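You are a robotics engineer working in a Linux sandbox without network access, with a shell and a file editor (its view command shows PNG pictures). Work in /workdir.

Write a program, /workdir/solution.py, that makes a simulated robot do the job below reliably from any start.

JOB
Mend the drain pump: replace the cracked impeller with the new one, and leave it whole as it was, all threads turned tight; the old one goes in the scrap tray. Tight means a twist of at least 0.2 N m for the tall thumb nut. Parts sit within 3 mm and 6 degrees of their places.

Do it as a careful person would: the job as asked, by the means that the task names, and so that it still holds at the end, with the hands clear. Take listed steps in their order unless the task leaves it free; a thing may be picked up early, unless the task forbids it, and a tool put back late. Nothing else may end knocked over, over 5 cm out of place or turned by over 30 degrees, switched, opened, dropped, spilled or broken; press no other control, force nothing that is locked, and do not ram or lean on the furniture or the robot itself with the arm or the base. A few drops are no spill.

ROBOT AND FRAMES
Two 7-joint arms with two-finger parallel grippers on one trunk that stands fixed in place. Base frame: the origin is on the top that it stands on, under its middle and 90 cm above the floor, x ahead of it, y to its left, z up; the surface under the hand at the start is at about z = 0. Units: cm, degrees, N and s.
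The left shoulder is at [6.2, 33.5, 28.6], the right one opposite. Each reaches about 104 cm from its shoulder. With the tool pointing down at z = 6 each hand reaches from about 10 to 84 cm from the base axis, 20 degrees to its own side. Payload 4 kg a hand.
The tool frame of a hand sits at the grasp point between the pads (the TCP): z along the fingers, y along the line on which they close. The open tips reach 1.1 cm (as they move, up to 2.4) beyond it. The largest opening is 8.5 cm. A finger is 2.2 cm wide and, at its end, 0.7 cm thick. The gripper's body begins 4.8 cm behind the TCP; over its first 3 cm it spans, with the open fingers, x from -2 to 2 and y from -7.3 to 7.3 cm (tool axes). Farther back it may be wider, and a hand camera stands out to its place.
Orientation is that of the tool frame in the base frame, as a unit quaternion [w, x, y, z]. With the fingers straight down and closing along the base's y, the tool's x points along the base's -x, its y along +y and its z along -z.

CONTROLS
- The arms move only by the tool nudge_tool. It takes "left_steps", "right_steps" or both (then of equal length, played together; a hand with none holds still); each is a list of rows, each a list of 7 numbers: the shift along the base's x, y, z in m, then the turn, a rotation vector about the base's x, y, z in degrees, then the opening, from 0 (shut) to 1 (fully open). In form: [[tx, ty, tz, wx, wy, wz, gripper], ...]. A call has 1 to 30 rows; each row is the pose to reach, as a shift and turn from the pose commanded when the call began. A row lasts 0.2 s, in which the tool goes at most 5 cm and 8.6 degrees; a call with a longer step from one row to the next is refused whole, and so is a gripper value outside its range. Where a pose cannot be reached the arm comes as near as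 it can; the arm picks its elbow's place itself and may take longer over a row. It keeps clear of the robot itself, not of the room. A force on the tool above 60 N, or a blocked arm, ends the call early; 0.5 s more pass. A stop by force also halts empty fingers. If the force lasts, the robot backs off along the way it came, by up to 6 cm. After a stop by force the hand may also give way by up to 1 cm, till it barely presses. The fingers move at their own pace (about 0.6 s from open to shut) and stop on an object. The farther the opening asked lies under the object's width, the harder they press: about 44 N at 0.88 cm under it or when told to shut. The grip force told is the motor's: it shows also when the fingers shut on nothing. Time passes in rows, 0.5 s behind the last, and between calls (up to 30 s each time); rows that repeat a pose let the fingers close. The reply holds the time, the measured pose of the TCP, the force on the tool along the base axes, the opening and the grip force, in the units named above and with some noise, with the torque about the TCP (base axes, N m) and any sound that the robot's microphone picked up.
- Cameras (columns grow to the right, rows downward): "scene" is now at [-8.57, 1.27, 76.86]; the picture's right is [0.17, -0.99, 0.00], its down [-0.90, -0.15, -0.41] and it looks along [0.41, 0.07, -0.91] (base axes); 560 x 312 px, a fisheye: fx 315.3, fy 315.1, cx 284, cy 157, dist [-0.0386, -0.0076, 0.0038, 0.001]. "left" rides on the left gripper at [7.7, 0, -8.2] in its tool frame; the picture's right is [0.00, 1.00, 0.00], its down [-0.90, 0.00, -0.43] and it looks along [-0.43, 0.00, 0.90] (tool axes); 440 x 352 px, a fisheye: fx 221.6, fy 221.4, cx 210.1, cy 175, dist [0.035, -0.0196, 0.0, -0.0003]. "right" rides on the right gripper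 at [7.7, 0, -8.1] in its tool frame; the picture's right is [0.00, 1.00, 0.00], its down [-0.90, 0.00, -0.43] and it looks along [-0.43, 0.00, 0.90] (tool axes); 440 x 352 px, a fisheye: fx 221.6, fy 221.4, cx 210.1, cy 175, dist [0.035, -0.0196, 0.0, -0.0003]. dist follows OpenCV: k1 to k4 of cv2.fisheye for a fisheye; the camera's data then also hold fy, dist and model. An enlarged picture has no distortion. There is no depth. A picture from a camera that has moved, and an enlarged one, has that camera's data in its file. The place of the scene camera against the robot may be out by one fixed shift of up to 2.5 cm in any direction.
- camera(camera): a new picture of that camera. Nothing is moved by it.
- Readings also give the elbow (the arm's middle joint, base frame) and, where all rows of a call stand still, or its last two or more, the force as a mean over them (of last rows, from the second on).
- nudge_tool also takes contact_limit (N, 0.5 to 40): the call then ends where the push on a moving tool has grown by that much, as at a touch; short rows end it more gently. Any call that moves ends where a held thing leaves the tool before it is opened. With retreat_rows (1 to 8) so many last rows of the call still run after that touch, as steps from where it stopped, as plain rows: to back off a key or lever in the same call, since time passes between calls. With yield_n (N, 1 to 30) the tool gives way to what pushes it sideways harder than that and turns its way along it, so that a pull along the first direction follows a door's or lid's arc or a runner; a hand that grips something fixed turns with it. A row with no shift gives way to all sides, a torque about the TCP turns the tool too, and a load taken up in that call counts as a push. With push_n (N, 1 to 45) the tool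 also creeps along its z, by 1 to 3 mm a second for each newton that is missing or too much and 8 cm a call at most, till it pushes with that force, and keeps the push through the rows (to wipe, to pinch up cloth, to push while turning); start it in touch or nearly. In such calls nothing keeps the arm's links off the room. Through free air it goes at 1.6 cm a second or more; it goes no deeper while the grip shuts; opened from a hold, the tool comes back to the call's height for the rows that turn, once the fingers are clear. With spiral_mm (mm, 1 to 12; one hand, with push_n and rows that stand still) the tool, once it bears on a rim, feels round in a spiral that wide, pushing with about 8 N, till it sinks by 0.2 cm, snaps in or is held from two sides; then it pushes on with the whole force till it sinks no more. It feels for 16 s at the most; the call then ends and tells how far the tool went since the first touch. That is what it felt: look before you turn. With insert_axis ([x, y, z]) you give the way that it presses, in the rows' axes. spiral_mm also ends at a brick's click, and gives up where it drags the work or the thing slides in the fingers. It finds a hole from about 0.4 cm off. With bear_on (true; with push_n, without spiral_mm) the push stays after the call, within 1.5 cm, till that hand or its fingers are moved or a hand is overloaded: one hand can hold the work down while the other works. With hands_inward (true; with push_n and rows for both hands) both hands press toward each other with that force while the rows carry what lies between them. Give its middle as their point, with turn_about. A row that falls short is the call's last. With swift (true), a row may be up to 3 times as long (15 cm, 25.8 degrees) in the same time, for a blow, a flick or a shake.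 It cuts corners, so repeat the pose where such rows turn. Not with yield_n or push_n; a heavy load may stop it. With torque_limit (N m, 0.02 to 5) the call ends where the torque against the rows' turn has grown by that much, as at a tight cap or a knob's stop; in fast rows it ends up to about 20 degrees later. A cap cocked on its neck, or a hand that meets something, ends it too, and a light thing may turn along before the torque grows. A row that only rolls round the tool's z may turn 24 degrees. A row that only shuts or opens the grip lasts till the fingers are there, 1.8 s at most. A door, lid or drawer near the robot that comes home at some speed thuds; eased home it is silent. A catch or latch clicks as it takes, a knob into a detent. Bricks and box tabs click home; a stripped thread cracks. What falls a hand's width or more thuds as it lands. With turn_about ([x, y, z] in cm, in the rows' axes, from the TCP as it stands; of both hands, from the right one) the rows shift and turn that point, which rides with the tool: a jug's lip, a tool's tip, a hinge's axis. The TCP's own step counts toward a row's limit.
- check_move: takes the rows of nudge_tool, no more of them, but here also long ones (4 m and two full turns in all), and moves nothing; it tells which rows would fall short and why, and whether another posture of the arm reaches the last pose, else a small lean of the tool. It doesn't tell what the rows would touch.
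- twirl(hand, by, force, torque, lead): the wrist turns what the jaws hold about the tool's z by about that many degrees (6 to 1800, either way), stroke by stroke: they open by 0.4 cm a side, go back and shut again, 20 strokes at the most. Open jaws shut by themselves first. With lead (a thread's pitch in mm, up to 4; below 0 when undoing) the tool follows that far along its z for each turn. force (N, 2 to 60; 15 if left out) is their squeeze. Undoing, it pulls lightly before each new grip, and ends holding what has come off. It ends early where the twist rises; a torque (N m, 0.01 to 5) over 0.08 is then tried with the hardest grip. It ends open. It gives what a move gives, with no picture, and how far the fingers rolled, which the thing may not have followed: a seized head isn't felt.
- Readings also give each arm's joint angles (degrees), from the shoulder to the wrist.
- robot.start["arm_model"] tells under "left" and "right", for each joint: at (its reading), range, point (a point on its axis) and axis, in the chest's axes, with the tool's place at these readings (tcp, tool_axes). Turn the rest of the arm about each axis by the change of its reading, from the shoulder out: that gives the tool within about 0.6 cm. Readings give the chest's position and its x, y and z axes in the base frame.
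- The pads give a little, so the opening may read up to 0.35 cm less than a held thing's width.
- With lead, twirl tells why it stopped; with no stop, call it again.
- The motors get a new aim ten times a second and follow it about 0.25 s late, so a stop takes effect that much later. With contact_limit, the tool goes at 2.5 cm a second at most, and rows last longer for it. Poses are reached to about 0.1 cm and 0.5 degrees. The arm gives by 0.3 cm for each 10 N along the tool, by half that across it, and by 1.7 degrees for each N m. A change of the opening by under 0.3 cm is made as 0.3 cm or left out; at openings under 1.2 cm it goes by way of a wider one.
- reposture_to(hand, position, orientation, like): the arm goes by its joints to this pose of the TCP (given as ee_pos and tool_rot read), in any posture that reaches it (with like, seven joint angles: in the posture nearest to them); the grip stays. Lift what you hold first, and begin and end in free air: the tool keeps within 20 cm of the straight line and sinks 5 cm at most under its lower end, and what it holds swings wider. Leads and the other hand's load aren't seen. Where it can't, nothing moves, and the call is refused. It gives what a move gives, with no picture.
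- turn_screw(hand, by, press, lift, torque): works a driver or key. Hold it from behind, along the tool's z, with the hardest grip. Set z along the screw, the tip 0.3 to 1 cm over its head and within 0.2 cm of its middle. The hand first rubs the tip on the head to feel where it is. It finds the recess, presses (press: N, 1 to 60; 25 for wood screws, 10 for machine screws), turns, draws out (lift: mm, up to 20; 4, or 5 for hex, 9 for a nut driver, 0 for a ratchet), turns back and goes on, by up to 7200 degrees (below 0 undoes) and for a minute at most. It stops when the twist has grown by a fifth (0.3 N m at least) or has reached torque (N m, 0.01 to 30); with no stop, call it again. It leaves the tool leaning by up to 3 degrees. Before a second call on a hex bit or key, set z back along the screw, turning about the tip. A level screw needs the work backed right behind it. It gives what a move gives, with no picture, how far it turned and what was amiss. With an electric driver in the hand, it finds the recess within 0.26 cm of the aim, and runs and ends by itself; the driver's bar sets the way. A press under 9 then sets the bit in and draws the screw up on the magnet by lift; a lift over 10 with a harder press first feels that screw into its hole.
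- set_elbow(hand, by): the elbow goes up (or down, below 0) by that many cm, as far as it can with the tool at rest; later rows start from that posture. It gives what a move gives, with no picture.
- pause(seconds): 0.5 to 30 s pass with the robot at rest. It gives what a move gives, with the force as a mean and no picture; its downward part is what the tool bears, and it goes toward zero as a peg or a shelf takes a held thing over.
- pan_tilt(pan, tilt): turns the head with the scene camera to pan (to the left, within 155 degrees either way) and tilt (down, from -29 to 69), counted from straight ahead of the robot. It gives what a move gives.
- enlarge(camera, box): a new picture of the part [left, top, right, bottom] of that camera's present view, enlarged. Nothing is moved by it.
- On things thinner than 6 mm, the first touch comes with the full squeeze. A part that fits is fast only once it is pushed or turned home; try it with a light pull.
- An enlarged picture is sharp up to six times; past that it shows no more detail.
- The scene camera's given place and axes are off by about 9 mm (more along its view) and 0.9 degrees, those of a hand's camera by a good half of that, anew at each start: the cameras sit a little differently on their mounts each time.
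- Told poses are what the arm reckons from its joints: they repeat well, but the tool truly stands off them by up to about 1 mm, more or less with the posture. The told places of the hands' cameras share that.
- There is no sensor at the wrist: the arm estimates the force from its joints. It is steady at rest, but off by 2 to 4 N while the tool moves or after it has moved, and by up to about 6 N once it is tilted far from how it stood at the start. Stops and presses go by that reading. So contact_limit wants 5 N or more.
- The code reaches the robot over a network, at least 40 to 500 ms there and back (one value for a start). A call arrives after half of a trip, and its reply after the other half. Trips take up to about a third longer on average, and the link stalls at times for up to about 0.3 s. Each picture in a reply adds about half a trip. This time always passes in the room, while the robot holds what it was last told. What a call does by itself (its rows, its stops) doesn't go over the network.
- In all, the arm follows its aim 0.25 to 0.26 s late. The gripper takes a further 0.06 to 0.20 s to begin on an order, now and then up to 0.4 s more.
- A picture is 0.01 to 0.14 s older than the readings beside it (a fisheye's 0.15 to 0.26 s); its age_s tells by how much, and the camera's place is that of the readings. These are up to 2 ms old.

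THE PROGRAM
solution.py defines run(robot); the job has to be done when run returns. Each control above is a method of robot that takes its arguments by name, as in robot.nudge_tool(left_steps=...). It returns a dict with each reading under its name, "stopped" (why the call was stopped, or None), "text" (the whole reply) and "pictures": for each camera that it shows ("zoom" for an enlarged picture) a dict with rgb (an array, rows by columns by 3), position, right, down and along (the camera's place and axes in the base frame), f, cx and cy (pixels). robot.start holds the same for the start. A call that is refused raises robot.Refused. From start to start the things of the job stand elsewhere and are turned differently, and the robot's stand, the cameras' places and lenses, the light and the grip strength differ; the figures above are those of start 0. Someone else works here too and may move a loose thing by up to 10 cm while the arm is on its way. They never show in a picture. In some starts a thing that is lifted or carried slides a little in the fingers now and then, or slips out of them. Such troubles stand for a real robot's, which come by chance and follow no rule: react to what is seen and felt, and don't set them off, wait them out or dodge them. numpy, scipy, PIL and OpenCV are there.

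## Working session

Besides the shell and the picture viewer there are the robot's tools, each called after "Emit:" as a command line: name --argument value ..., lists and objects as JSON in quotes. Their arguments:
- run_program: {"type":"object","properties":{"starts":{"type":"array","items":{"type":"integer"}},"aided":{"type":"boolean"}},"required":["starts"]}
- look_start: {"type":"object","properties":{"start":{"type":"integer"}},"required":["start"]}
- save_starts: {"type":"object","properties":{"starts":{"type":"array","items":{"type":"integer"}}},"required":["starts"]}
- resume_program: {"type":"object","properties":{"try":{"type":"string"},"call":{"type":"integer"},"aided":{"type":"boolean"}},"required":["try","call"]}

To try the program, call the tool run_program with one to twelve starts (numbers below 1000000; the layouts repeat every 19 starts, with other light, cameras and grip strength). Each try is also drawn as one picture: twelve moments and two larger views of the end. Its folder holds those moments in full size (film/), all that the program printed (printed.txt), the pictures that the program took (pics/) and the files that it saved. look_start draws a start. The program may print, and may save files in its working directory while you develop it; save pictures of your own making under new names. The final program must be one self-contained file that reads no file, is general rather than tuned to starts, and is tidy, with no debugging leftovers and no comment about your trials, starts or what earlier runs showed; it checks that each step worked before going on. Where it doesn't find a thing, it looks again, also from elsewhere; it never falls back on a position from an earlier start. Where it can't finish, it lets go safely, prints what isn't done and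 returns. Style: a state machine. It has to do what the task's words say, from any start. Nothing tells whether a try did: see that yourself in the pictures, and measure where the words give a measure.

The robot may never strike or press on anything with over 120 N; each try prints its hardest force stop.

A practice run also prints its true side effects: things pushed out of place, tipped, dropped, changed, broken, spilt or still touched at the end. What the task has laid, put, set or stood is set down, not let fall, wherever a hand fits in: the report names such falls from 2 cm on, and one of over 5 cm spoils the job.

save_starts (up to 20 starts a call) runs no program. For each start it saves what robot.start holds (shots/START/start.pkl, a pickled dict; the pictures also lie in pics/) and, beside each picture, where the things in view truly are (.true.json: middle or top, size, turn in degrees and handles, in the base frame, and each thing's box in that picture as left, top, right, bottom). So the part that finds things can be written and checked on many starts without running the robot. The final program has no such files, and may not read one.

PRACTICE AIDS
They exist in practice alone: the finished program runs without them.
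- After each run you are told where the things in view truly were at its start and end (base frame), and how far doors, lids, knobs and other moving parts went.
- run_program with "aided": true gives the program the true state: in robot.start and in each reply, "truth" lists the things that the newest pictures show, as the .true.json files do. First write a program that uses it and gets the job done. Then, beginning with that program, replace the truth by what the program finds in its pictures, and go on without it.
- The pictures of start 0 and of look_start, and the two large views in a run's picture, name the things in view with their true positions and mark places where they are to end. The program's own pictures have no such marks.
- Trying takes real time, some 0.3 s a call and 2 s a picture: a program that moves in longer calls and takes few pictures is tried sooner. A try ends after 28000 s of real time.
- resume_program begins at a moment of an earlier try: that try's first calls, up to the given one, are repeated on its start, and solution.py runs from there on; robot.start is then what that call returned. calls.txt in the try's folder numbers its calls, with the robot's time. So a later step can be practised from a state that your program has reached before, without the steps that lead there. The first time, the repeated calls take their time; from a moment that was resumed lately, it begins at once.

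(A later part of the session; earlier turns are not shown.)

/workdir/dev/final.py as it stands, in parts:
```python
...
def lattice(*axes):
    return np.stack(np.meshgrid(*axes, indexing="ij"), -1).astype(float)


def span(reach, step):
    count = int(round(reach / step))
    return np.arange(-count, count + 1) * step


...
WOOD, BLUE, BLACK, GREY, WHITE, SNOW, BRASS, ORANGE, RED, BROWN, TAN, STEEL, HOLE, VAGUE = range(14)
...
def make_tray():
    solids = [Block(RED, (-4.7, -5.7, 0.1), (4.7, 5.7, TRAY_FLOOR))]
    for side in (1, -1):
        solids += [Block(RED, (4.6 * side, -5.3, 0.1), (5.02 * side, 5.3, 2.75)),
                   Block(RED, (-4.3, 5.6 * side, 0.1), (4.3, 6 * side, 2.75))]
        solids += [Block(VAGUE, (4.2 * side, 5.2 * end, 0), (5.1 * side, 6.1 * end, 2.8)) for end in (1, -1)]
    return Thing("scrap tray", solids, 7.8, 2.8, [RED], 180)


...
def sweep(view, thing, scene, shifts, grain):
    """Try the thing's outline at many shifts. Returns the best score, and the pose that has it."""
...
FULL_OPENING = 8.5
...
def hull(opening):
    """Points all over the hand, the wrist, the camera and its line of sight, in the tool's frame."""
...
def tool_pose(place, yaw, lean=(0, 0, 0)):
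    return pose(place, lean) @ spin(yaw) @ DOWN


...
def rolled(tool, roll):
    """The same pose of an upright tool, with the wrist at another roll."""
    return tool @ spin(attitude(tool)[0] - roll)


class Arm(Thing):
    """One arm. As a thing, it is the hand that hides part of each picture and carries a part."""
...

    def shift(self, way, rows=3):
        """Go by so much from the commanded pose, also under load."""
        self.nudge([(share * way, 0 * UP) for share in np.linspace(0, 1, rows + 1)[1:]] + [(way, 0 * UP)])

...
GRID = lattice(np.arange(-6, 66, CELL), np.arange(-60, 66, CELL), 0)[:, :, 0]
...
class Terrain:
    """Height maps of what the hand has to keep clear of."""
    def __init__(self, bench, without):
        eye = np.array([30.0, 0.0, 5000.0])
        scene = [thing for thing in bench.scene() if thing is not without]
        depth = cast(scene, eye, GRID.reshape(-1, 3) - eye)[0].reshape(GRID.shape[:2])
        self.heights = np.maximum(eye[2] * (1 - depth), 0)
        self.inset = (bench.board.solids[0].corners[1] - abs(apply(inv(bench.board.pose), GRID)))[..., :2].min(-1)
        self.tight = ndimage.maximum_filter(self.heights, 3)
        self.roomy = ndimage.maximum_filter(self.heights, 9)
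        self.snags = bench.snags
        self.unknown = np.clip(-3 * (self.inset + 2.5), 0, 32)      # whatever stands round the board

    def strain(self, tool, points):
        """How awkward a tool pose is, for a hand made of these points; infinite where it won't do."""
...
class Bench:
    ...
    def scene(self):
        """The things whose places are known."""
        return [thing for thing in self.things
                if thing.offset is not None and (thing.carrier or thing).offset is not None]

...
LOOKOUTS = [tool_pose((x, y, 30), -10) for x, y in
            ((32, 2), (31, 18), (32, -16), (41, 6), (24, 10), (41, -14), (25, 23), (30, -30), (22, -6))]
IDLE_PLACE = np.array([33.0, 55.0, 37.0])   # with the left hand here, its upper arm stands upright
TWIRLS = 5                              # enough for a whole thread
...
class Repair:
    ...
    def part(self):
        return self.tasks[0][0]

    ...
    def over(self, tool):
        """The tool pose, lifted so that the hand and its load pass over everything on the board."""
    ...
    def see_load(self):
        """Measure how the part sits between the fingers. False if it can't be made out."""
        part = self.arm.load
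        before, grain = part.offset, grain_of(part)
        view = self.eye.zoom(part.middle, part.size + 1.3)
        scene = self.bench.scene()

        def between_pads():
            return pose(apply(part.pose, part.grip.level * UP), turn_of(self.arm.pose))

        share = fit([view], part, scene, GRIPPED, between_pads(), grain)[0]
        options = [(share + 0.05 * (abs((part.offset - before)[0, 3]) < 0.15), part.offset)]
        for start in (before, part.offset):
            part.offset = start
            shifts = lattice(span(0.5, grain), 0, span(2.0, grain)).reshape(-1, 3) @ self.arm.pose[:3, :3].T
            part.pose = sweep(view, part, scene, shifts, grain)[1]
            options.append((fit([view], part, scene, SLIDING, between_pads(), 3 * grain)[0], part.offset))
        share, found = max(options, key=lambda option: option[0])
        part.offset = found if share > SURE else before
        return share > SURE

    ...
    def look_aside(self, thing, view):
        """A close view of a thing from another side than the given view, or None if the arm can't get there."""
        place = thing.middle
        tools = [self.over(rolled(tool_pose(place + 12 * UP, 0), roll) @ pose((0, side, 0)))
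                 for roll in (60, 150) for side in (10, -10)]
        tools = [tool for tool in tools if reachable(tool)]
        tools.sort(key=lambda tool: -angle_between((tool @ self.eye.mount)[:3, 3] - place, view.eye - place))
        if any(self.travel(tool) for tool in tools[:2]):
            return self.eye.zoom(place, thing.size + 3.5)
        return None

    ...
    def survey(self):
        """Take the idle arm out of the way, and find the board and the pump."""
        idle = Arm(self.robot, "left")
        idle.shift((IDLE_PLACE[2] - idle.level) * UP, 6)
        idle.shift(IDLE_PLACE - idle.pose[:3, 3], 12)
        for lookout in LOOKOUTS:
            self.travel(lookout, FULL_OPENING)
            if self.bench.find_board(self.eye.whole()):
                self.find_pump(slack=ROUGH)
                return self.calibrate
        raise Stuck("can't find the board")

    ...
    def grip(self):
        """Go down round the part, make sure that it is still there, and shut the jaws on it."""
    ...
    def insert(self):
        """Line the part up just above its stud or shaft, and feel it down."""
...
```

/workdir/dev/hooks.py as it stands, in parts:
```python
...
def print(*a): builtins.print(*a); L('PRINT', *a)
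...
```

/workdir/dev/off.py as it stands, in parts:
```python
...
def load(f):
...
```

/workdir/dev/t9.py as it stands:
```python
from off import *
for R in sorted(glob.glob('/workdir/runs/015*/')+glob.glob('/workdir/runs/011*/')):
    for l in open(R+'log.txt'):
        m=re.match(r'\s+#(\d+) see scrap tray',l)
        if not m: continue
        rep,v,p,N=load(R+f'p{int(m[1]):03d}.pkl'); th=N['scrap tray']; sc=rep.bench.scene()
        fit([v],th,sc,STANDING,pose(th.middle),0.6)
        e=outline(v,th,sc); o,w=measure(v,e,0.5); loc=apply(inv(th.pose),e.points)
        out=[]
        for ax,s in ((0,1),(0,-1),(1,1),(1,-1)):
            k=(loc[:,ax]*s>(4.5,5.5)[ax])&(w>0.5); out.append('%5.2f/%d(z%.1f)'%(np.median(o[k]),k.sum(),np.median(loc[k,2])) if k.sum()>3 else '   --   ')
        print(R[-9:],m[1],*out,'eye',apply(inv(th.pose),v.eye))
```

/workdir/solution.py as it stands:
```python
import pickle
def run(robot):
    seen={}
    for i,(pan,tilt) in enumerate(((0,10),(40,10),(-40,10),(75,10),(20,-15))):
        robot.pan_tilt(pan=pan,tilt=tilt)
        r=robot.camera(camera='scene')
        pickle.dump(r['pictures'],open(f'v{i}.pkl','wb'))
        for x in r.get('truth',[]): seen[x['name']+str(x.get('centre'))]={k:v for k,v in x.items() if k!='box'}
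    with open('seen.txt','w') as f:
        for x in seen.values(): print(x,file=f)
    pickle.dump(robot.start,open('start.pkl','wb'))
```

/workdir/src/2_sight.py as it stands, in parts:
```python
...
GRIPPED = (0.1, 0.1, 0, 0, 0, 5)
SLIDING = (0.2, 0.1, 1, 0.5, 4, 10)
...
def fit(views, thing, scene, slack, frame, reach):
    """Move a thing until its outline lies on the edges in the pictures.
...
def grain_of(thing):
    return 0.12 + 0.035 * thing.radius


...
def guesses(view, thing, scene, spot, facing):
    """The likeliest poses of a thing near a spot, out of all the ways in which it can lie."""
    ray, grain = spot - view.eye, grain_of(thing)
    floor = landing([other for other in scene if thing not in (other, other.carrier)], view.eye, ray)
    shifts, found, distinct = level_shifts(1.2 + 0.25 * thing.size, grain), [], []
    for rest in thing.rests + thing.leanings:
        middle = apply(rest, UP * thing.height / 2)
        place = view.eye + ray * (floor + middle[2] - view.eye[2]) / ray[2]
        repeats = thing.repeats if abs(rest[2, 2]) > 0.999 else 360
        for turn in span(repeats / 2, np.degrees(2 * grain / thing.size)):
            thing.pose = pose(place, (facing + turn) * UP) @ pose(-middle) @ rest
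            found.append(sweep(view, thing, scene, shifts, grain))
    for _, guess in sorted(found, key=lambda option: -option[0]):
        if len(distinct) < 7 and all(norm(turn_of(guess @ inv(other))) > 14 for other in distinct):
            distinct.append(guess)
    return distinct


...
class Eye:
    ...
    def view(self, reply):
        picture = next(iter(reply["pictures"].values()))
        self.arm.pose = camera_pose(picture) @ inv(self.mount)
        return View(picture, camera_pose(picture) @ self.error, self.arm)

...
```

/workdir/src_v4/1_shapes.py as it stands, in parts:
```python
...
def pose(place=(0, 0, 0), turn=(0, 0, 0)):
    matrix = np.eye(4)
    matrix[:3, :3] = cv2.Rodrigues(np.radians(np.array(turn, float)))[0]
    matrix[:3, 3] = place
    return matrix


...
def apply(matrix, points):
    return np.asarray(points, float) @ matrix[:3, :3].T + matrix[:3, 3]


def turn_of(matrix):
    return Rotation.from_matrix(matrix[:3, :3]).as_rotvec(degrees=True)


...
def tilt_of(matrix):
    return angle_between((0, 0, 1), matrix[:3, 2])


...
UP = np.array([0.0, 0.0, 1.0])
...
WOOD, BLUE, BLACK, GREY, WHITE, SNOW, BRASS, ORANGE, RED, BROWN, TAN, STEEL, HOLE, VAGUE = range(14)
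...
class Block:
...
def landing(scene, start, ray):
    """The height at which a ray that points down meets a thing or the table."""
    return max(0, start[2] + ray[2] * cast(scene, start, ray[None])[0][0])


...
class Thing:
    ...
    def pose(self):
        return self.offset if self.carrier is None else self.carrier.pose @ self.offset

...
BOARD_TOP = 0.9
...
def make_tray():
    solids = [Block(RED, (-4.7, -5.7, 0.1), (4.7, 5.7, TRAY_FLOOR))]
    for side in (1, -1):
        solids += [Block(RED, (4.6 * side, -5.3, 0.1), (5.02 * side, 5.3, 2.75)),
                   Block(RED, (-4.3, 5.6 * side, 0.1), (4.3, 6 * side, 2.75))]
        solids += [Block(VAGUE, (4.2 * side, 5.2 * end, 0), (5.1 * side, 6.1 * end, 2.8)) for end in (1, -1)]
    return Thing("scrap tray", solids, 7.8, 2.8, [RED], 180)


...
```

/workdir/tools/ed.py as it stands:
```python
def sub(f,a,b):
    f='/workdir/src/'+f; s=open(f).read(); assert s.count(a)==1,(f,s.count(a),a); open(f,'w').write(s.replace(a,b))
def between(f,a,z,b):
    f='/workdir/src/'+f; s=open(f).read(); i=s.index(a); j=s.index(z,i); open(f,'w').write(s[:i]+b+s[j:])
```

```bash
cd /workdir && cat > /tmp/e.py <<'EOF'
import sys; sys.path.insert(0,'tools')
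from ed import *
sub('1_shapes.py','''(5.02 * side, 5.3, 2.75)),
                   Block(RED, (-4.3, 5.6 * side, 0.1), (4.3, 6 * side, 2.75))]''','''(4.99 * side, 5.3, 2.55)),
                   Block(RED, (-4.3, 5.6 * side, 0.1), (4.3, 5.99 * side, 2.55))]''')
sub('2_sight.py','''    floor = landing([other for other in scene if thing not in (other, other.carrier)], view.eye, ray)
''','''    others = [other for other in scene if other is not thing]
    floor = landing(others, view.eye, ray) if isinstance(thing, Part) else BOARD_TOP
''')
EOF
python3 /tmp/e.py; tools/mk.sh; cd dev; python3 t9.py | head -16; cat > t10.py <<'EOF'
from off import *
from multiprocessing import Pool
TN=lambda n:{'housing':'pump housing'}.get(n,'tall thumb nut' if 'nut' in n else n)
def job(a):
    R,n,name,pl=a
    rep,v,p,N=load(R+f'p{n:03d}.pkl'); part=N[name]
    if part.carrier is not rep.arm: return None
    ts=[x for x in p['truth'] if x['name']==TN(name)]
    if not ts: return None
    c=np.array(min(ts,key=lambda x:norm(np.array(x['centre'])-part.middle))['centre'])
    sc=rep.bench.scene(); grain=grain_of(part); arm=rep.arm
    E=lambda: (part.middle-c)@arm.pose[:3,:3]
    bp=lambda: pose(apply(part.pose, part.grip.level * UP), turn_of(arm.pose))
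    b=part.offset; out=[]
    s=fit([v],part,sc,GRIPPED,bp(),grain)[0]; g=part.offset; out.append((s,*E()[[0,2]],(g-b)[0,3]))
    for _ in range(2): s=fit([v],part,sc,SLIDING,bp(),grain)[0]
    out.append((s,*E()[[0,2]],tilt_of(part.pose)))
    part.offset=g
    for _ in range(2): s=fit([v],part,sc,(0.3,0.1,0.3,0.5,0.5,10),bp(),grain)[0]
    out.append((s,*E()[[0,2]],tilt_of(part.pose)))
    return f'{R[-12:]} {n:3d} {name:16s} '+' | '.join('%.2f x%5.2f z%5.2f %5.2f'%o for o in out)
J=[]
for R in sorted(glob.glob('/workdir/runs/015*/')+glob.glob('/workdir/runs/011*/')):
    for l in open(R+'log.txt'):
        m=re.match(r'\s+#(\d+) see_load (shaft cap|new impeller) ',l)
        if m: J.append((R,int(m[1]),m[2],0))
for r in Pool(2).imap(job,J):
    if r: print(r,flush=True)
EOF
python3 t10.py | grep -v "011_start10/ *[6-9][0-9]\|011_start10/ 1"
```

```text
1481 dev/final.py
_start10/ 17  0.03/39(z2.5)  0.02/34(z2.5) -0.02/32(z2.5) -0.02/33(z0.1) eye [ -4.85 -16.35  37.94]
_start10/ 30  0.01/39(z2.5)  0.00/34(z2.5) -0.05/32(z2.5) -0.03/33(z0.1) eye [ -4.67 -16.31  38.02]
_start10/ 61  0.01/16(z2.5)  0.05/40(z0.1)  0.14/31(z2.5)  0.00/30(z2.5) eye [-9.25 -3.3  20.2 ]
_start12/ 17 -0.00/39(z2.5) -0.16/35(z2.5) -0.03/32(z2.5) -0.02/33(z0.1) eye [ -5.28 -10.79  38.12]
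_start12/ 53  0.02/7(z2.5)  0.00/40(z0.1) -0.01/30(z2.5)  0.20/22(z2.5) eye [-7.45  2.63 21.86]
_start12/ 123  0.00/39(z2.5)    --    -0.02/32(z2.5) -0.01/32(z0.1) eye [ -5.47 -10.97  38.09]
_start17/ 29  0.00/38(z2.5)  0.00/39(z2.5) -0.02/33(z2.5) -0.02/33(z0.1) eye [  1.14 -11.24  37.09]
_start17/ 55  0.07/11(z2.5)  0.00/40(z0.1) -0.00/30(z2.5)  0.15/22(z2.5) eye [-7.15  2.77 20.85]
_start17/ 119  0.01/38(z2.5)  0.01/39(z2.5) -0.02/33(z2.5) -0.01/33(z0.1) eye [  1.01 -11.3   37.09]
1_start3/ 17 -0.01/39(z2.5)    --    -0.04/32(z2.5) -0.03/32(z0.1) eye [ -5.37 -10.89  37.07]
1_start3/ 30 -0.16/39(z2.5) -0.01/35(z2.5) -0.03/32(z2.5) -0.03/33(z0.1) eye [ -5.   -10.99  37.11]
1_start3/ 44 -0.13/39(z2.5) -0.22/35(z2.5) -0.02/32(z2.5) -0.02/33(z0.1) eye [ -5.1  -11.    37.04]
1_start3/ 70  0.00/9(z2.5)  0.00/40(z0.1) -0.01/31(z2.5)  0.19/22(z2.5) eye [-7.33  2.4  20.73]
1_start3/ 134 -0.01/39(z2.5) -0.01/35(z2.5) -0.04/32(z2.5) -0.03/33(z0.1) eye [ -5.21 -10.89  37.06]
_start23/ 47 -0.04/11(z2.5)  0.02/40(z0.1) -0.00/30(z2.5)  0.19/23(z2.5) eye [-8.26  2.67 21.01]
_start23/ 111 -0.03/39(z2.5) -0.02/38(z0.1) -0.03/32(z2.5) -0.03/32(z0.1) eye [ -5.79 -10.62  37.53]
011_start10/  54 shaft cap        0.89 x 0.12 z 0.11 -0.02 | 0.88 x 0.11 z 0.13  0.53 | 0.88 x 0.09 z 0.15  0.30
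011_start12/  46 shaft cap        0.90 x-0.09 z 0.07 -0.09 | 0.89 x-0.20 z 0.24  1.94 | 0.89 x-0.23 z 0.27  0.35
011_start12/  59 new impeller     0.92 x 0.07 z 0.01 -0.06 | 0.93 x 0.11 z-0.06  0.52 | 0.92 x 0.11 z-0.06  0.51
011_start12/  62 new impeller     0.89 x 0.07 z 0.02 -0.01 | 0.91 x 0.13 z-0.06  0.49 | 0.92 x 0.13 z-0.06  0.50
011_start12/  69 shaft cap        0.82 x-0.14 z 0.14 -0.12 | 0.82 x-0.17 z 0.18  0.94 | 0.81 x-0.19 z 0.20  0.25
011_start12/  72 shaft cap        0.81 x-0.10 z 0.14 -0.02 | 0.80 x-0.10 z 0.15  1.62 | 0.79 x-0.13 z 0.19  0.46
011_start17/  48 shaft cap        0.89 x 0.01 z 0.06 -0.06 | 0.89 x-0.06 z 0.16  2.14 | 0.89 x-0.10 z 0.20  0.45
011_start17/  61 new impeller     0.76 x-0.11 z 0.09 -0.03 | 0.87 x 0.03 z-0.09  0.62 | 0.88 x 0.03 z-0.09  0.49
011_start17/  64 new impeller     0.89 x-0.00 z-0.06 -0.00 | 0.89 x-0.00 z-0.06  0.28 | 0.89 x-0.00 z-0.06  0.25
011_start17/  71 shaft cap        0.90 x-0.04 z 0.15 -0.06 | 0.90 x-0.02 z 0.12  0.18 | 0.90 x-0.02 z 0.13  0.18
011_start17/  74 shaft cap        0.84 x-0.11 z 0.17 -0.00 | 0.85 x-0.06 z 0.12  1.02 | 0.85 x-0.07 z 0.13  0.48
/011_start3/  63 shaft cap        0.74 x-0.10 z-0.00 -0.05 | 0.85 x-0.24 z 0.19  2.77 | 0.84 x-0.33 z 0.28  0.30
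/011_start3/  76 new impeller     0.87 x-0.06 z-0.01 -0.06 | 0.89 x-0.01 z-0.08  0.51 | 0.89 x-0.01 z-0.08  0.49
/011_start3/  79 new impeller     0.91 x-0.05 z 0.08 -0.00 | 0.92 x-0.01 z 0.00  0.75 | 0.92 x-0.01 z 0.00  0.71
/011_start3/  86 shaft cap        0.85 x-0.22 z 0.10 -0.15 | 0.85 x-0.19 z 0.08  1.89 | 0.85 x-0.26 z 0.15  0.24
/011_start3/  89 shaft cap        0.83 x-0.23 z 0.12 -0.02 | 0.83 x-0.23 z 0.12  1.31 | 0.82 x-0.27 z 0.16  0.23
015_start23/  40 shaft cap        0.76 x 0.15 z 0.07 -0.01 | 0.79 x-0.04 z 0.31  1.11 | 0.80 x-0.09 z 0.36  0.16
015_start23/  53 new impeller     0.90 x-0.10 z-0.11  0.04 | 0.91 x-0.09 z-0.11  0.66 | 0.91 x-0.10 z-0.10  0.58
015_start23/  56 new impeller     0.91 x-0.04 z-0.10 -0.00 | 0.93 x-0.04 z-0.10  0.69 | 0.93 x-0.04 z-0.10  0.62
015_start23/  63 shaft cap        0.92 x 0.19 z 0.05 -0.03 | 0.90 x 0.12 z 0.13  0.96 | 0.91 x 0.11 z 0.15  0.23
015_start23/  66 shaft cap        0.83 x 0.19 z 0.07  0.00 | 0.82 x 0.16 z 0.11  0.64 | 0.82 x 0.15 z 0.13  0.22
015_start26/  40 shaft cap        0.85 x 0.13 z 0.06 -0.07 | 0.85 x 0.01 z 0.22  1.61 | 0.85 x-0.03 z 0.25  0.24
015_start26/  53 new impeller     0.92 x 0.11 z 0.11  0.20 | 0.94 x 0.17 z 0.01  1.59 | 0.94 x 0.18 z 0.01  1.43
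015_start26/  56 new impeller     0.94 x 0.18 z-0.06  0.00 | 0.94 x 0.18 z-0.05  0.51 | 0.94 x 0.18 z-0.05  0.50
015_start26/  76 shaft cap        0.72 x-0.20 z 0.38 -0.18 | 0.70 x 0.02 z 0.14  2.60 | 0.71 x-0.07 z 0.23  0.56
015_start26/  79 shaft cap        0.70 x-0.21 z 0.38 -0.00 | 0.70 x-0.02 z 0.17  1.91 | 0.71 x-0.11 z 0.26  0.14
015_start26/  81 shaft cap        0.70 x-0.15 z 0.37  0.00 | 0.72 x 0.04 z 0.16  2.09 | 0.72 x-0.05 z 0.25  0.17
015_start26/  83 shaft cap        0.70 x-0.24 z 0.38  0.00 | 0.70 x-0.05 z 0.18  2.26 | 0.71 x-0.14 z 0.27  0.42
015_start26/  85 shaft cap        0.73 x-0.20 z 0.34  0.00 | 0.74 x 0.02 z 0.11  2.23 | 0.76 x-0.07 z 0.20  0.21
015_start26/  87 shaft cap        0.84 x-0.18 z 0.34  0.00 | 0.88 x-0.01 z 0.16  2.62 | 0.89 x-0.14 z 0.29  0.25
015_start26/  93 shaft cap        0.85 x 0.14 z-0.01  0.05 | 0.85 x 0.05 z 0.10  0.80 | 0.85 x 0.03 z 0.12  0.23
015_start26/  96 shaft cap        0.82 x 0.10 z-0.04  0.00 | 0.84 x 0.00 z 0.09  0.92 | 0.83 x-0.02 z 0.11  0.27
015_start27/  40 shaft cap        0.84 x-0.06 z 0.03 -0.09 | 0.83 x-0.18 z 0.21  2.20 | 0.82 x-0.21 z 0.24  0.51
015_start27/  53 new impeller     0.82 x 0.16 z-0.10 -0.17 | 0.84 x 0.17 z-0.13  1.22 | 0.85 x 0.17 z-0.12  0.93
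015_start27/  56 new impeller     0.87 x 0.23 z-0.12  0.00 | 0.84 x 0.21 z-0.09  0.26 | 0.84 x 0.21 z-0.09  0.25
015_start27/  63 shaft cap        0.88 x-0.11 z 0.08 -0.10 | 0.88 x-0.15 z 0.13  0.35 | 0.87 x-0.16 z 0.14  0.16
015_start27/  66 shaft cap        0.89 x-0.14 z 0.12 -0.00 | 0.89 x-0.13 z 0.11  0.87 | 0.88 x-0.15 z 0.13  0.12
015_start28/  40 shaft cap        0.88 x-0.13 z 0.33 -0.21 | 0.86 x 0.00 z 0.15  0.48 | 0.86 x 0.00 z 0.16  0.32
015_start28/  53 new impeller     0.74 x 0.30 z-0.07 -0.11 | 0.84 x 0.32 z-0.12  1.55 | 0.84 x 0.32 z-0.12  1.46
015_start28/  56 new impeller     0.83 x 0.27 z-0.10  0.00 | 0.82 x 0.26 z-0.09  0.41 | 0.82 x 0.26 z-0.09  0.41
015_start28/  75 shaft cap        0.86 x-0.18 z 0.06  0.00 | 0.87 x-0.22 z 0.12  0.71 | 0.87 x-0.24 z 0.13  0.08
015_start28/  78 shaft cap        0.83 x-0.12 z-0.01 -0.00 | 0.82 x-0.15 z 0.03  0.82 | 0.83 x-0.16 z 0.04  0.46
```

```bash
cd /workdir && cat > /tmp/e.py <<'EOF'
import sys; sys.path.insert(0,'tools')
from ed import *
between('1_shapes.py','''    for side in (1, -1):
        solids += [Block(RED, (4.6''','''        solids += [Block(VAGUE, (4.2''','''    for side in (1, -1):
        for out, low, high in ((-0.15, 0.1, 2.4), (0.0, 2.4, 2.75)):
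            solids += [Block(RED, (4.6 * side, -5.3, low), ((5 + out) * side, 5.3, high)),
                       Block(RED, (-4.3, 5.6 * side, low), (4.3, (6 + out) * side, high))]
''')
between('5_job.py','''        share = fit([view], part, scene, GRIPPED''','''        share, found = max(options''','''        share = fit([view], part, scene, GRIPPED, between_pads(), grain)[0]
        options = [(share + (0.05 if abs((part.offset - before)[0, 3]) < 0.15 else -0.1), part.offset)]
        for start, reach in ((part.offset, 0.0), (part.offset, 2.0), (before, 2.0)):
            part.offset = start
            shifts = lattice(span(reach / 4, grain), 0, span(reach, grain)).reshape(-1, 3) @ self.arm.pose[:3, :3].T
            part.pose = sweep(view, part, scene, shifts, grain)[1]
            options.append((fit([view], part, scene, SLIDING, between_pads(), 3 * grain)[0], part.offset))
''')
sub('5_job.py','''IDLE_PLACE = np.array([33.0, 55.0, 37.0])   # with the left hand here, its upper arm stands upright''',
'''IDLE_PLACE = np.array([32.0, 54.0, 33.0])   # with the left hand here, its upper arm stands upright''')
between('5_job.py','''        idle = Arm(self.robot, "left")''','''        for lookout in LOOKOUTS:''','''        idle = Arm(self.robot, "left")
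        for _ in range(3):
            if norm(IDLE_PLACE - idle.pose[:3, 3]) > 2:
                idle.shift(IDLE_PLACE - idle.pose[:3, 3], 20, contact_limit=10)
''')
sub('5_job.py','''"""Take the idle arm out of the way, and find the board and the pump."""''','''"""Draw the idle arm back out of the way, and find the board and the pump."""''')
sub('3_arm.py','''    def shift(self, way, rows=3):''','''    def shift(self, way, rows=3, **stops):''')
sub('3_arm.py','''[(way, 0 * UP)])''','''[(way, 0 * UP)], **stops)''')
between('5_job.py','''        place = thing.middle
        tools = [''','''        tools.sort(''','''        place, terrain, points = thing.middle, Terrain(self.bench, None), hull(FULL_OPENING)
        tools = [self.over(rolled(tool_pose(place + 12 * UP, 0), roll) @ pose((0, side, 0)))
                 for roll in (0, 60, 120) for side in (10, -10)]
        tools = [tool for tool in tools if terrain.strain(tool, points) < 4]
''')
sub('4_bench.py','''        self.unknown = np.clip(-3 * (self.inset + 2.5), 0, 32)      # whatever stands round the board
''','''        beyond = (GRID[..., 0] > bench.board.pose[0, 3]) & (self.inset < -6)
        self.unknown = np.where(beyond, np.inf, np.clip(-3 * (self.inset + 2.5), 0, 32))    # round the board
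''')
EOF
python3 /tmp/e.py; tools/mk.sh; cd dev; python3 t9.py | head -16; grep -n "def make_tray" -A12 final.py
```

```text
1484 dev/final.py
_start10/ 17 -0.01/40(z2.8) -0.01/69(z2.7) -0.02/32(z2.8) -0.01/33(z0.1) eye [ -4.79 -16.22  37.94]
_start10/ 30 -0.04/40(z2.8) -0.01/69(z2.7) -0.05/32(z2.8) -0.03/33(z0.1) eye [ -4.63 -16.18  38.02]
_start10/ 61 -0.00/15(z2.8)  0.03/40(z0.1)  0.00/32(z2.8)  0.00/31(z2.8) eye [-9.1  -3.34 20.2 ]
_start12/ 17  0.09/40(z2.8)  0.01/72(z2.6) -0.00/32(z2.8) -0.00/32(z0.1) eye [ -5.47 -10.67  38.12]
_start12/ 53  0.03/7(z2.8)  0.00/40(z0.1)  0.01/32(z2.8)  0.04/23(z2.8) eye [-7.31  2.72 21.86]
_start12/ 123  0.13/40(z2.8)  0.01/72(z2.6)  0.00/32(z2.8)  0.00/32(z0.1) eye [ -5.23 -10.86  38.09]
_start17/ 29 -0.04/39(z2.8) -0.03/40(z2.8) -0.00/33(z2.8) -0.00/33(z0.1) eye [  1.13 -11.11  37.09]
_start17/ 55  0.06/11(z2.8)  0.00/40(z0.1)  0.01/32(z2.8)  0.01/23(z2.8) eye [-7.01  2.83 20.85]
_start17/ 119 -0.03/39(z2.8) -0.02/40(z2.8) -0.00/33(z2.8)  0.00/33(z0.1) eye [  1.   -11.17  37.09]
1_start3/ 17 -0.07/40(z2.8) -0.01/72(z2.6) -0.02/32(z2.8) -0.02/32(z0.1) eye [ -5.34 -10.78  37.07]
1_start3/ 30 -0.05/40(z2.8) -0.01/72(z2.6) -0.02/32(z2.8) -0.02/32(z0.1) eye [ -5.26 -10.84  37.11]
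1_start3/ 44 -0.04/40(z2.8) -0.01/72(z2.6) -0.00/32(z2.8) -0.01/32(z0.1) eye [ -5.31 -10.88  37.04]
1_start3/ 70  0.00/9(z2.8) -0.00/40(z0.1)  0.01/32(z2.8)  0.04/23(z2.8) eye [-7.19  2.48 20.73]
1_start3/ 134 -0.07/40(z2.8) -0.01/72(z2.6) -0.02/32(z2.8) -0.02/32(z0.1) eye [ -5.19 -10.76  37.06]
_start23/ 47 -0.04/11(z2.8)  0.02/40(z0.1)  0.01/31(z2.8)  0.03/24(z2.8) eye [-8.12  2.75 21.01]
_start23/ 111 -0.06/40(z2.8) -0.01/72(z2.6) -0.01/32(z2.8) -0.01/32(z0.1) eye [ -5.76 -10.49  37.53]
255:def make_tray():
256-    solids = [Block(RED, (-4.7, -5.7, 0.1), (4.7, 5.7, TRAY_FLOOR))]
257-    for side in (1, -1):
258-        for out, low, high in ((-0.15, 0.1, 2.4), (0.0, 2.4, 2.75)):
259-            solids += [Block(RED, (4.6 * side, -5.3, low), ((5 + out) * side, 5.3, high)),
260-                       Block(RED, (-4.3, 5.6 * side, low), (4.3, (6 + out) * side, high))]
261-        solids += [Block(VAGUE, (4.2 * side, 5.2 * end, 0), (5.1 * side, 6.1 * end, 2.8)) for end in (1, -1)]
262-    return Thing("scrap tray", solids, 7.8, 2.8, [RED], 180)
263-
264-
265-def make_nut(number):
266-    solids = lathe(BRASS, [(0.88, 0), (0.88, 0.47), (0.63, 0.47), (0.63, 3.06)]) + disc(HOLE, 0.38, 0)
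267-    solids += lathe(BLACK, [(0.95, 3.06), (1.28, 3.28), (1.28, 4.39), (1.15, 4.6)])
```

```bash
cd /workdir && wc -l src/*.py && cat tools/mk.sh && cat dev/hooks.py
```

```text
  304 src/1_shapes.py
  272 src/2_sight.py
  154 src/3_arm.py
  154 src/4_bench.py
  600 src/5_job.py
 1484 total
#!/bin/bash
# mk.sh [extra dev files]: builds solution.py; "final" builds it without hooks
cd /workdir
cat src/[1-9]_*.py > dev/final.py
if [ "$1" == final ]; then cp dev/final.py solution.py; else cat dev/final.py dev/hooks.py "$@" > solution.py; fi
python3 -m py_compile solution.py && wc -l dev/final.py


# ======================================================================= development hooks
import builtins, pickle, time, os, traceback
np.set_printoptions(precision=2, suppress=True, linewidth=200)
_log = open('log.txt', 'a')
def L(*a): builtins.print(*a, file=_log, flush=True)
DEV = dict(n=0, truth=[], rep=None, calls=0, depth=0)
def _tname(t):
    n = t.name
    return {'pump': 'pump motor', 'housing': 'pump housing'}.get(n, 'tall thumb nut' if 'nut' in n else n)
def _cmp(t):
    if t.offset is None: return 'none'
    c = t.middle; s = f'at {c}'
    tilt = angle_between(UP, t.pose[:3, 2])
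    s += ' yaw %.1f tilt %.1f' % (np.degrees(np.arctan2(t.pose[1, 0], t.pose[0, 0])), tilt)
    ts = [x for x in DEV['truth'] if x['name'] == _tname(t) and 'centre' in x]
    if ts:
        x = min(ts, key=lambda x: norm(np.array(x['centre']) - c))
        s += f" | err {c - np.array(x['centre'])} true yaw {x['yaw'] + 90:.0f} tilt {x['tilt']}"
    return s
class Spy:
    def __init__(s, robot): s._r = robot; s.start = robot.start; s.Refused = robot.Refused
    def __getattr__(s, name):
        f = getattr(s._r, name)
        def call(**kw):
            DEV['calls'] += 1
            try: r = f(**kw)
            except s.Refused as e:
                L('   REFUSED', name, e, kw); raise
            if r.get('pictures') and 'truth' in r: DEV['truth'] = r['truth']
            r.pop('truth', None)
            if 'right_ee_pos' in r:
                side = 'left' if 'left_steps' in kw or kw.get('hand') == 'left' else 'right'; k = side + '_'
                rows = kw.get(k + 'steps'); ex = {a: b for a, b in kw.items() if 'steps' not in a}
                what = f"{len(rows)}r {np.array(rows[-1][:3]) * 100} {np.array(rows[-1][3:6]).round(1)} g{rows[-1][6] * 8.5:.1f}" if rows else name
                known = ('clock', 'left_', 'right_', 'chest', 'head ', 'right joints', 'left joints', 'stops so far')
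                extra = [l[:260] for l in r['text'].split('\n') if l.strip() and not l.startswith(known)]
                L(f"   .{DEV['calls']} t{r['clock']:.0f} {what} {ex or ''} -> p{r[k + 'ee_pos']} F{r[k + 'wrist_force']} Tz{r[k + 'ft_torque'][2]} w{r[k + 'gripper_width']} J7 {r[k + 'joint angles'][6]:.0f} J3 {r[k + 'joint angles'][2]:.0f}", *extra)
            return r
        return call
def _overlay(view, thing, scene, tag):
    im = view.picture['rgb'][:, :, ::-1].copy()
    if thing is not None and thing.offset is not None:
        for u, v in view.project(outline(view, thing, scene).points): cv2.circle(im, (int(u * 16), int(v * 16)), 10, (0, 255, 0), -1, cv2.LINE_AA, 4)
    cv2.imwrite(f"o{DEV['n']:03d}_{tag}.jpg", im, [cv2.IMWRITE_JPEG_QUALITY, 90])
_view = Eye.view
def _view2(self, reply):
    v = _view(self, reply); DEV['n'] += 1; DEV['view'] = v; b = DEV['rep'].bench
    st = {t.name: (None if t.carrier is None else t.carrier.name, t.offset) for t in b.things}
    pickle.dump(dict(picture=v.picture, camera=v.camera, tool=self.arm.pose, width=self.arm.width, truth=DEV['truth'], state=st,
                     board=b.board.solids[0].corners if b.board.solids else None), open(f"p{DEV['n']:03d}.pkl", 'wb'))
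    if v.picture.get('model') == 'fisheye': _overlay(v, None, None, 'whole')
    return v
Eye.view = _view2
_fit = fit
def fit(view, thing, scene, slack, frame, reach):
    r = _fit(view, thing, scene, slack, frame, reach); DEV['fits'] = DEV.get('fits', []) + [f'{r[0]:.2f}/{r[1]}']; DEV['last'] = thing
    return r
def _wrap_look(name):
    f = getattr(Repair, name)
    def g(self, *a, **k):
        DEV['fits'] = []; t0 = time.process_time()
        r = r0 = f(self, *a, **k); thing = a[0] if a else self.arm.load
        extra = ''
        if name == 'recognise': thing.pose = r[1]; r = round(r[0], 2)
        if name == 'see_load':
            H = thing.offset; extra = f' inhand {H[:3, 3]} turn {turn_of(H @ self.hold)} planned {inv(self.hold)[:3, 3]}'
        L(f"  #{DEV['n']} {name} {thing.name} {r} {' '.join(DEV['fits'])} {_cmp(thing)}{extra} cpu {time.process_time() - t0:.1f}")
        _overlay(DEV['view'], thing, self.bench.scene(), name + '_' + thing.name.replace(' ', ''))
        if name == 'recognise': thing.pose = None
        return r0
    setattr(Repair, name, g)
for _n in ('see', 'see_load', 'see_seated', 'recognise'): _wrap_look(_n)
_und = Repair.undisturbed
def _und2(self):
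    DEV['fits'] = []; r = _und(self); L(f"  #{DEV['n']} undisturbed {r} {' '.join(DEV['fits'])}"); return r
Repair.undisturbed = _und2
def _wrap_state(name):
    f = getattr(Repair, name)
    def g(self):
        DEV['fits'] = []
        L(f"== {name} [{self.tasks[0][0].name + ' ' + self.tasks[0][1] if self.tasks else ''}] goal {self.goal} tries {self.tries[self.tasks[0]] if self.tasks else 0} t {self.arm.reply['clock']:.0f} call {DEV['calls']}")
        for pre in PRE.get(name, ()): pre(self)
        try: r = f(self)
        except Exception as e:
            L('  !!', repr(e))
            if not isinstance(e, (Slipped, Stuck)): L(traceback.format_exc())
            raise
        if name == 'calibrate': L('  error', self.eye.error[:3, 3], turn_of(self.eye.error), DEV['fits'], _cmp(self.bench.motor))
        if name == 'confirm': L('  confirm', DEV['fits'], _cmp(self.part))
        for post in POST.get(name, ()): post(self)
        return r
    g.__name__ = name
    setattr(Repair, name, g)
PRE, POST = {}, {}
for _n in 'survey calibrate review approach grip unscrew lift carry set_down insert press screw confirm recover inspect give_up'.split():
    if hasattr(Repair, _n): _wrap_state(_n)
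def print(*a): builtins.print(*a); L('PRINT', *a)
def run(robot):
    DEV['rep'] = rep = Repair(Spy(robot))
    rep.run(); L('END', rep.arm.reply['clock'], 'cpu', time.process_time())
```

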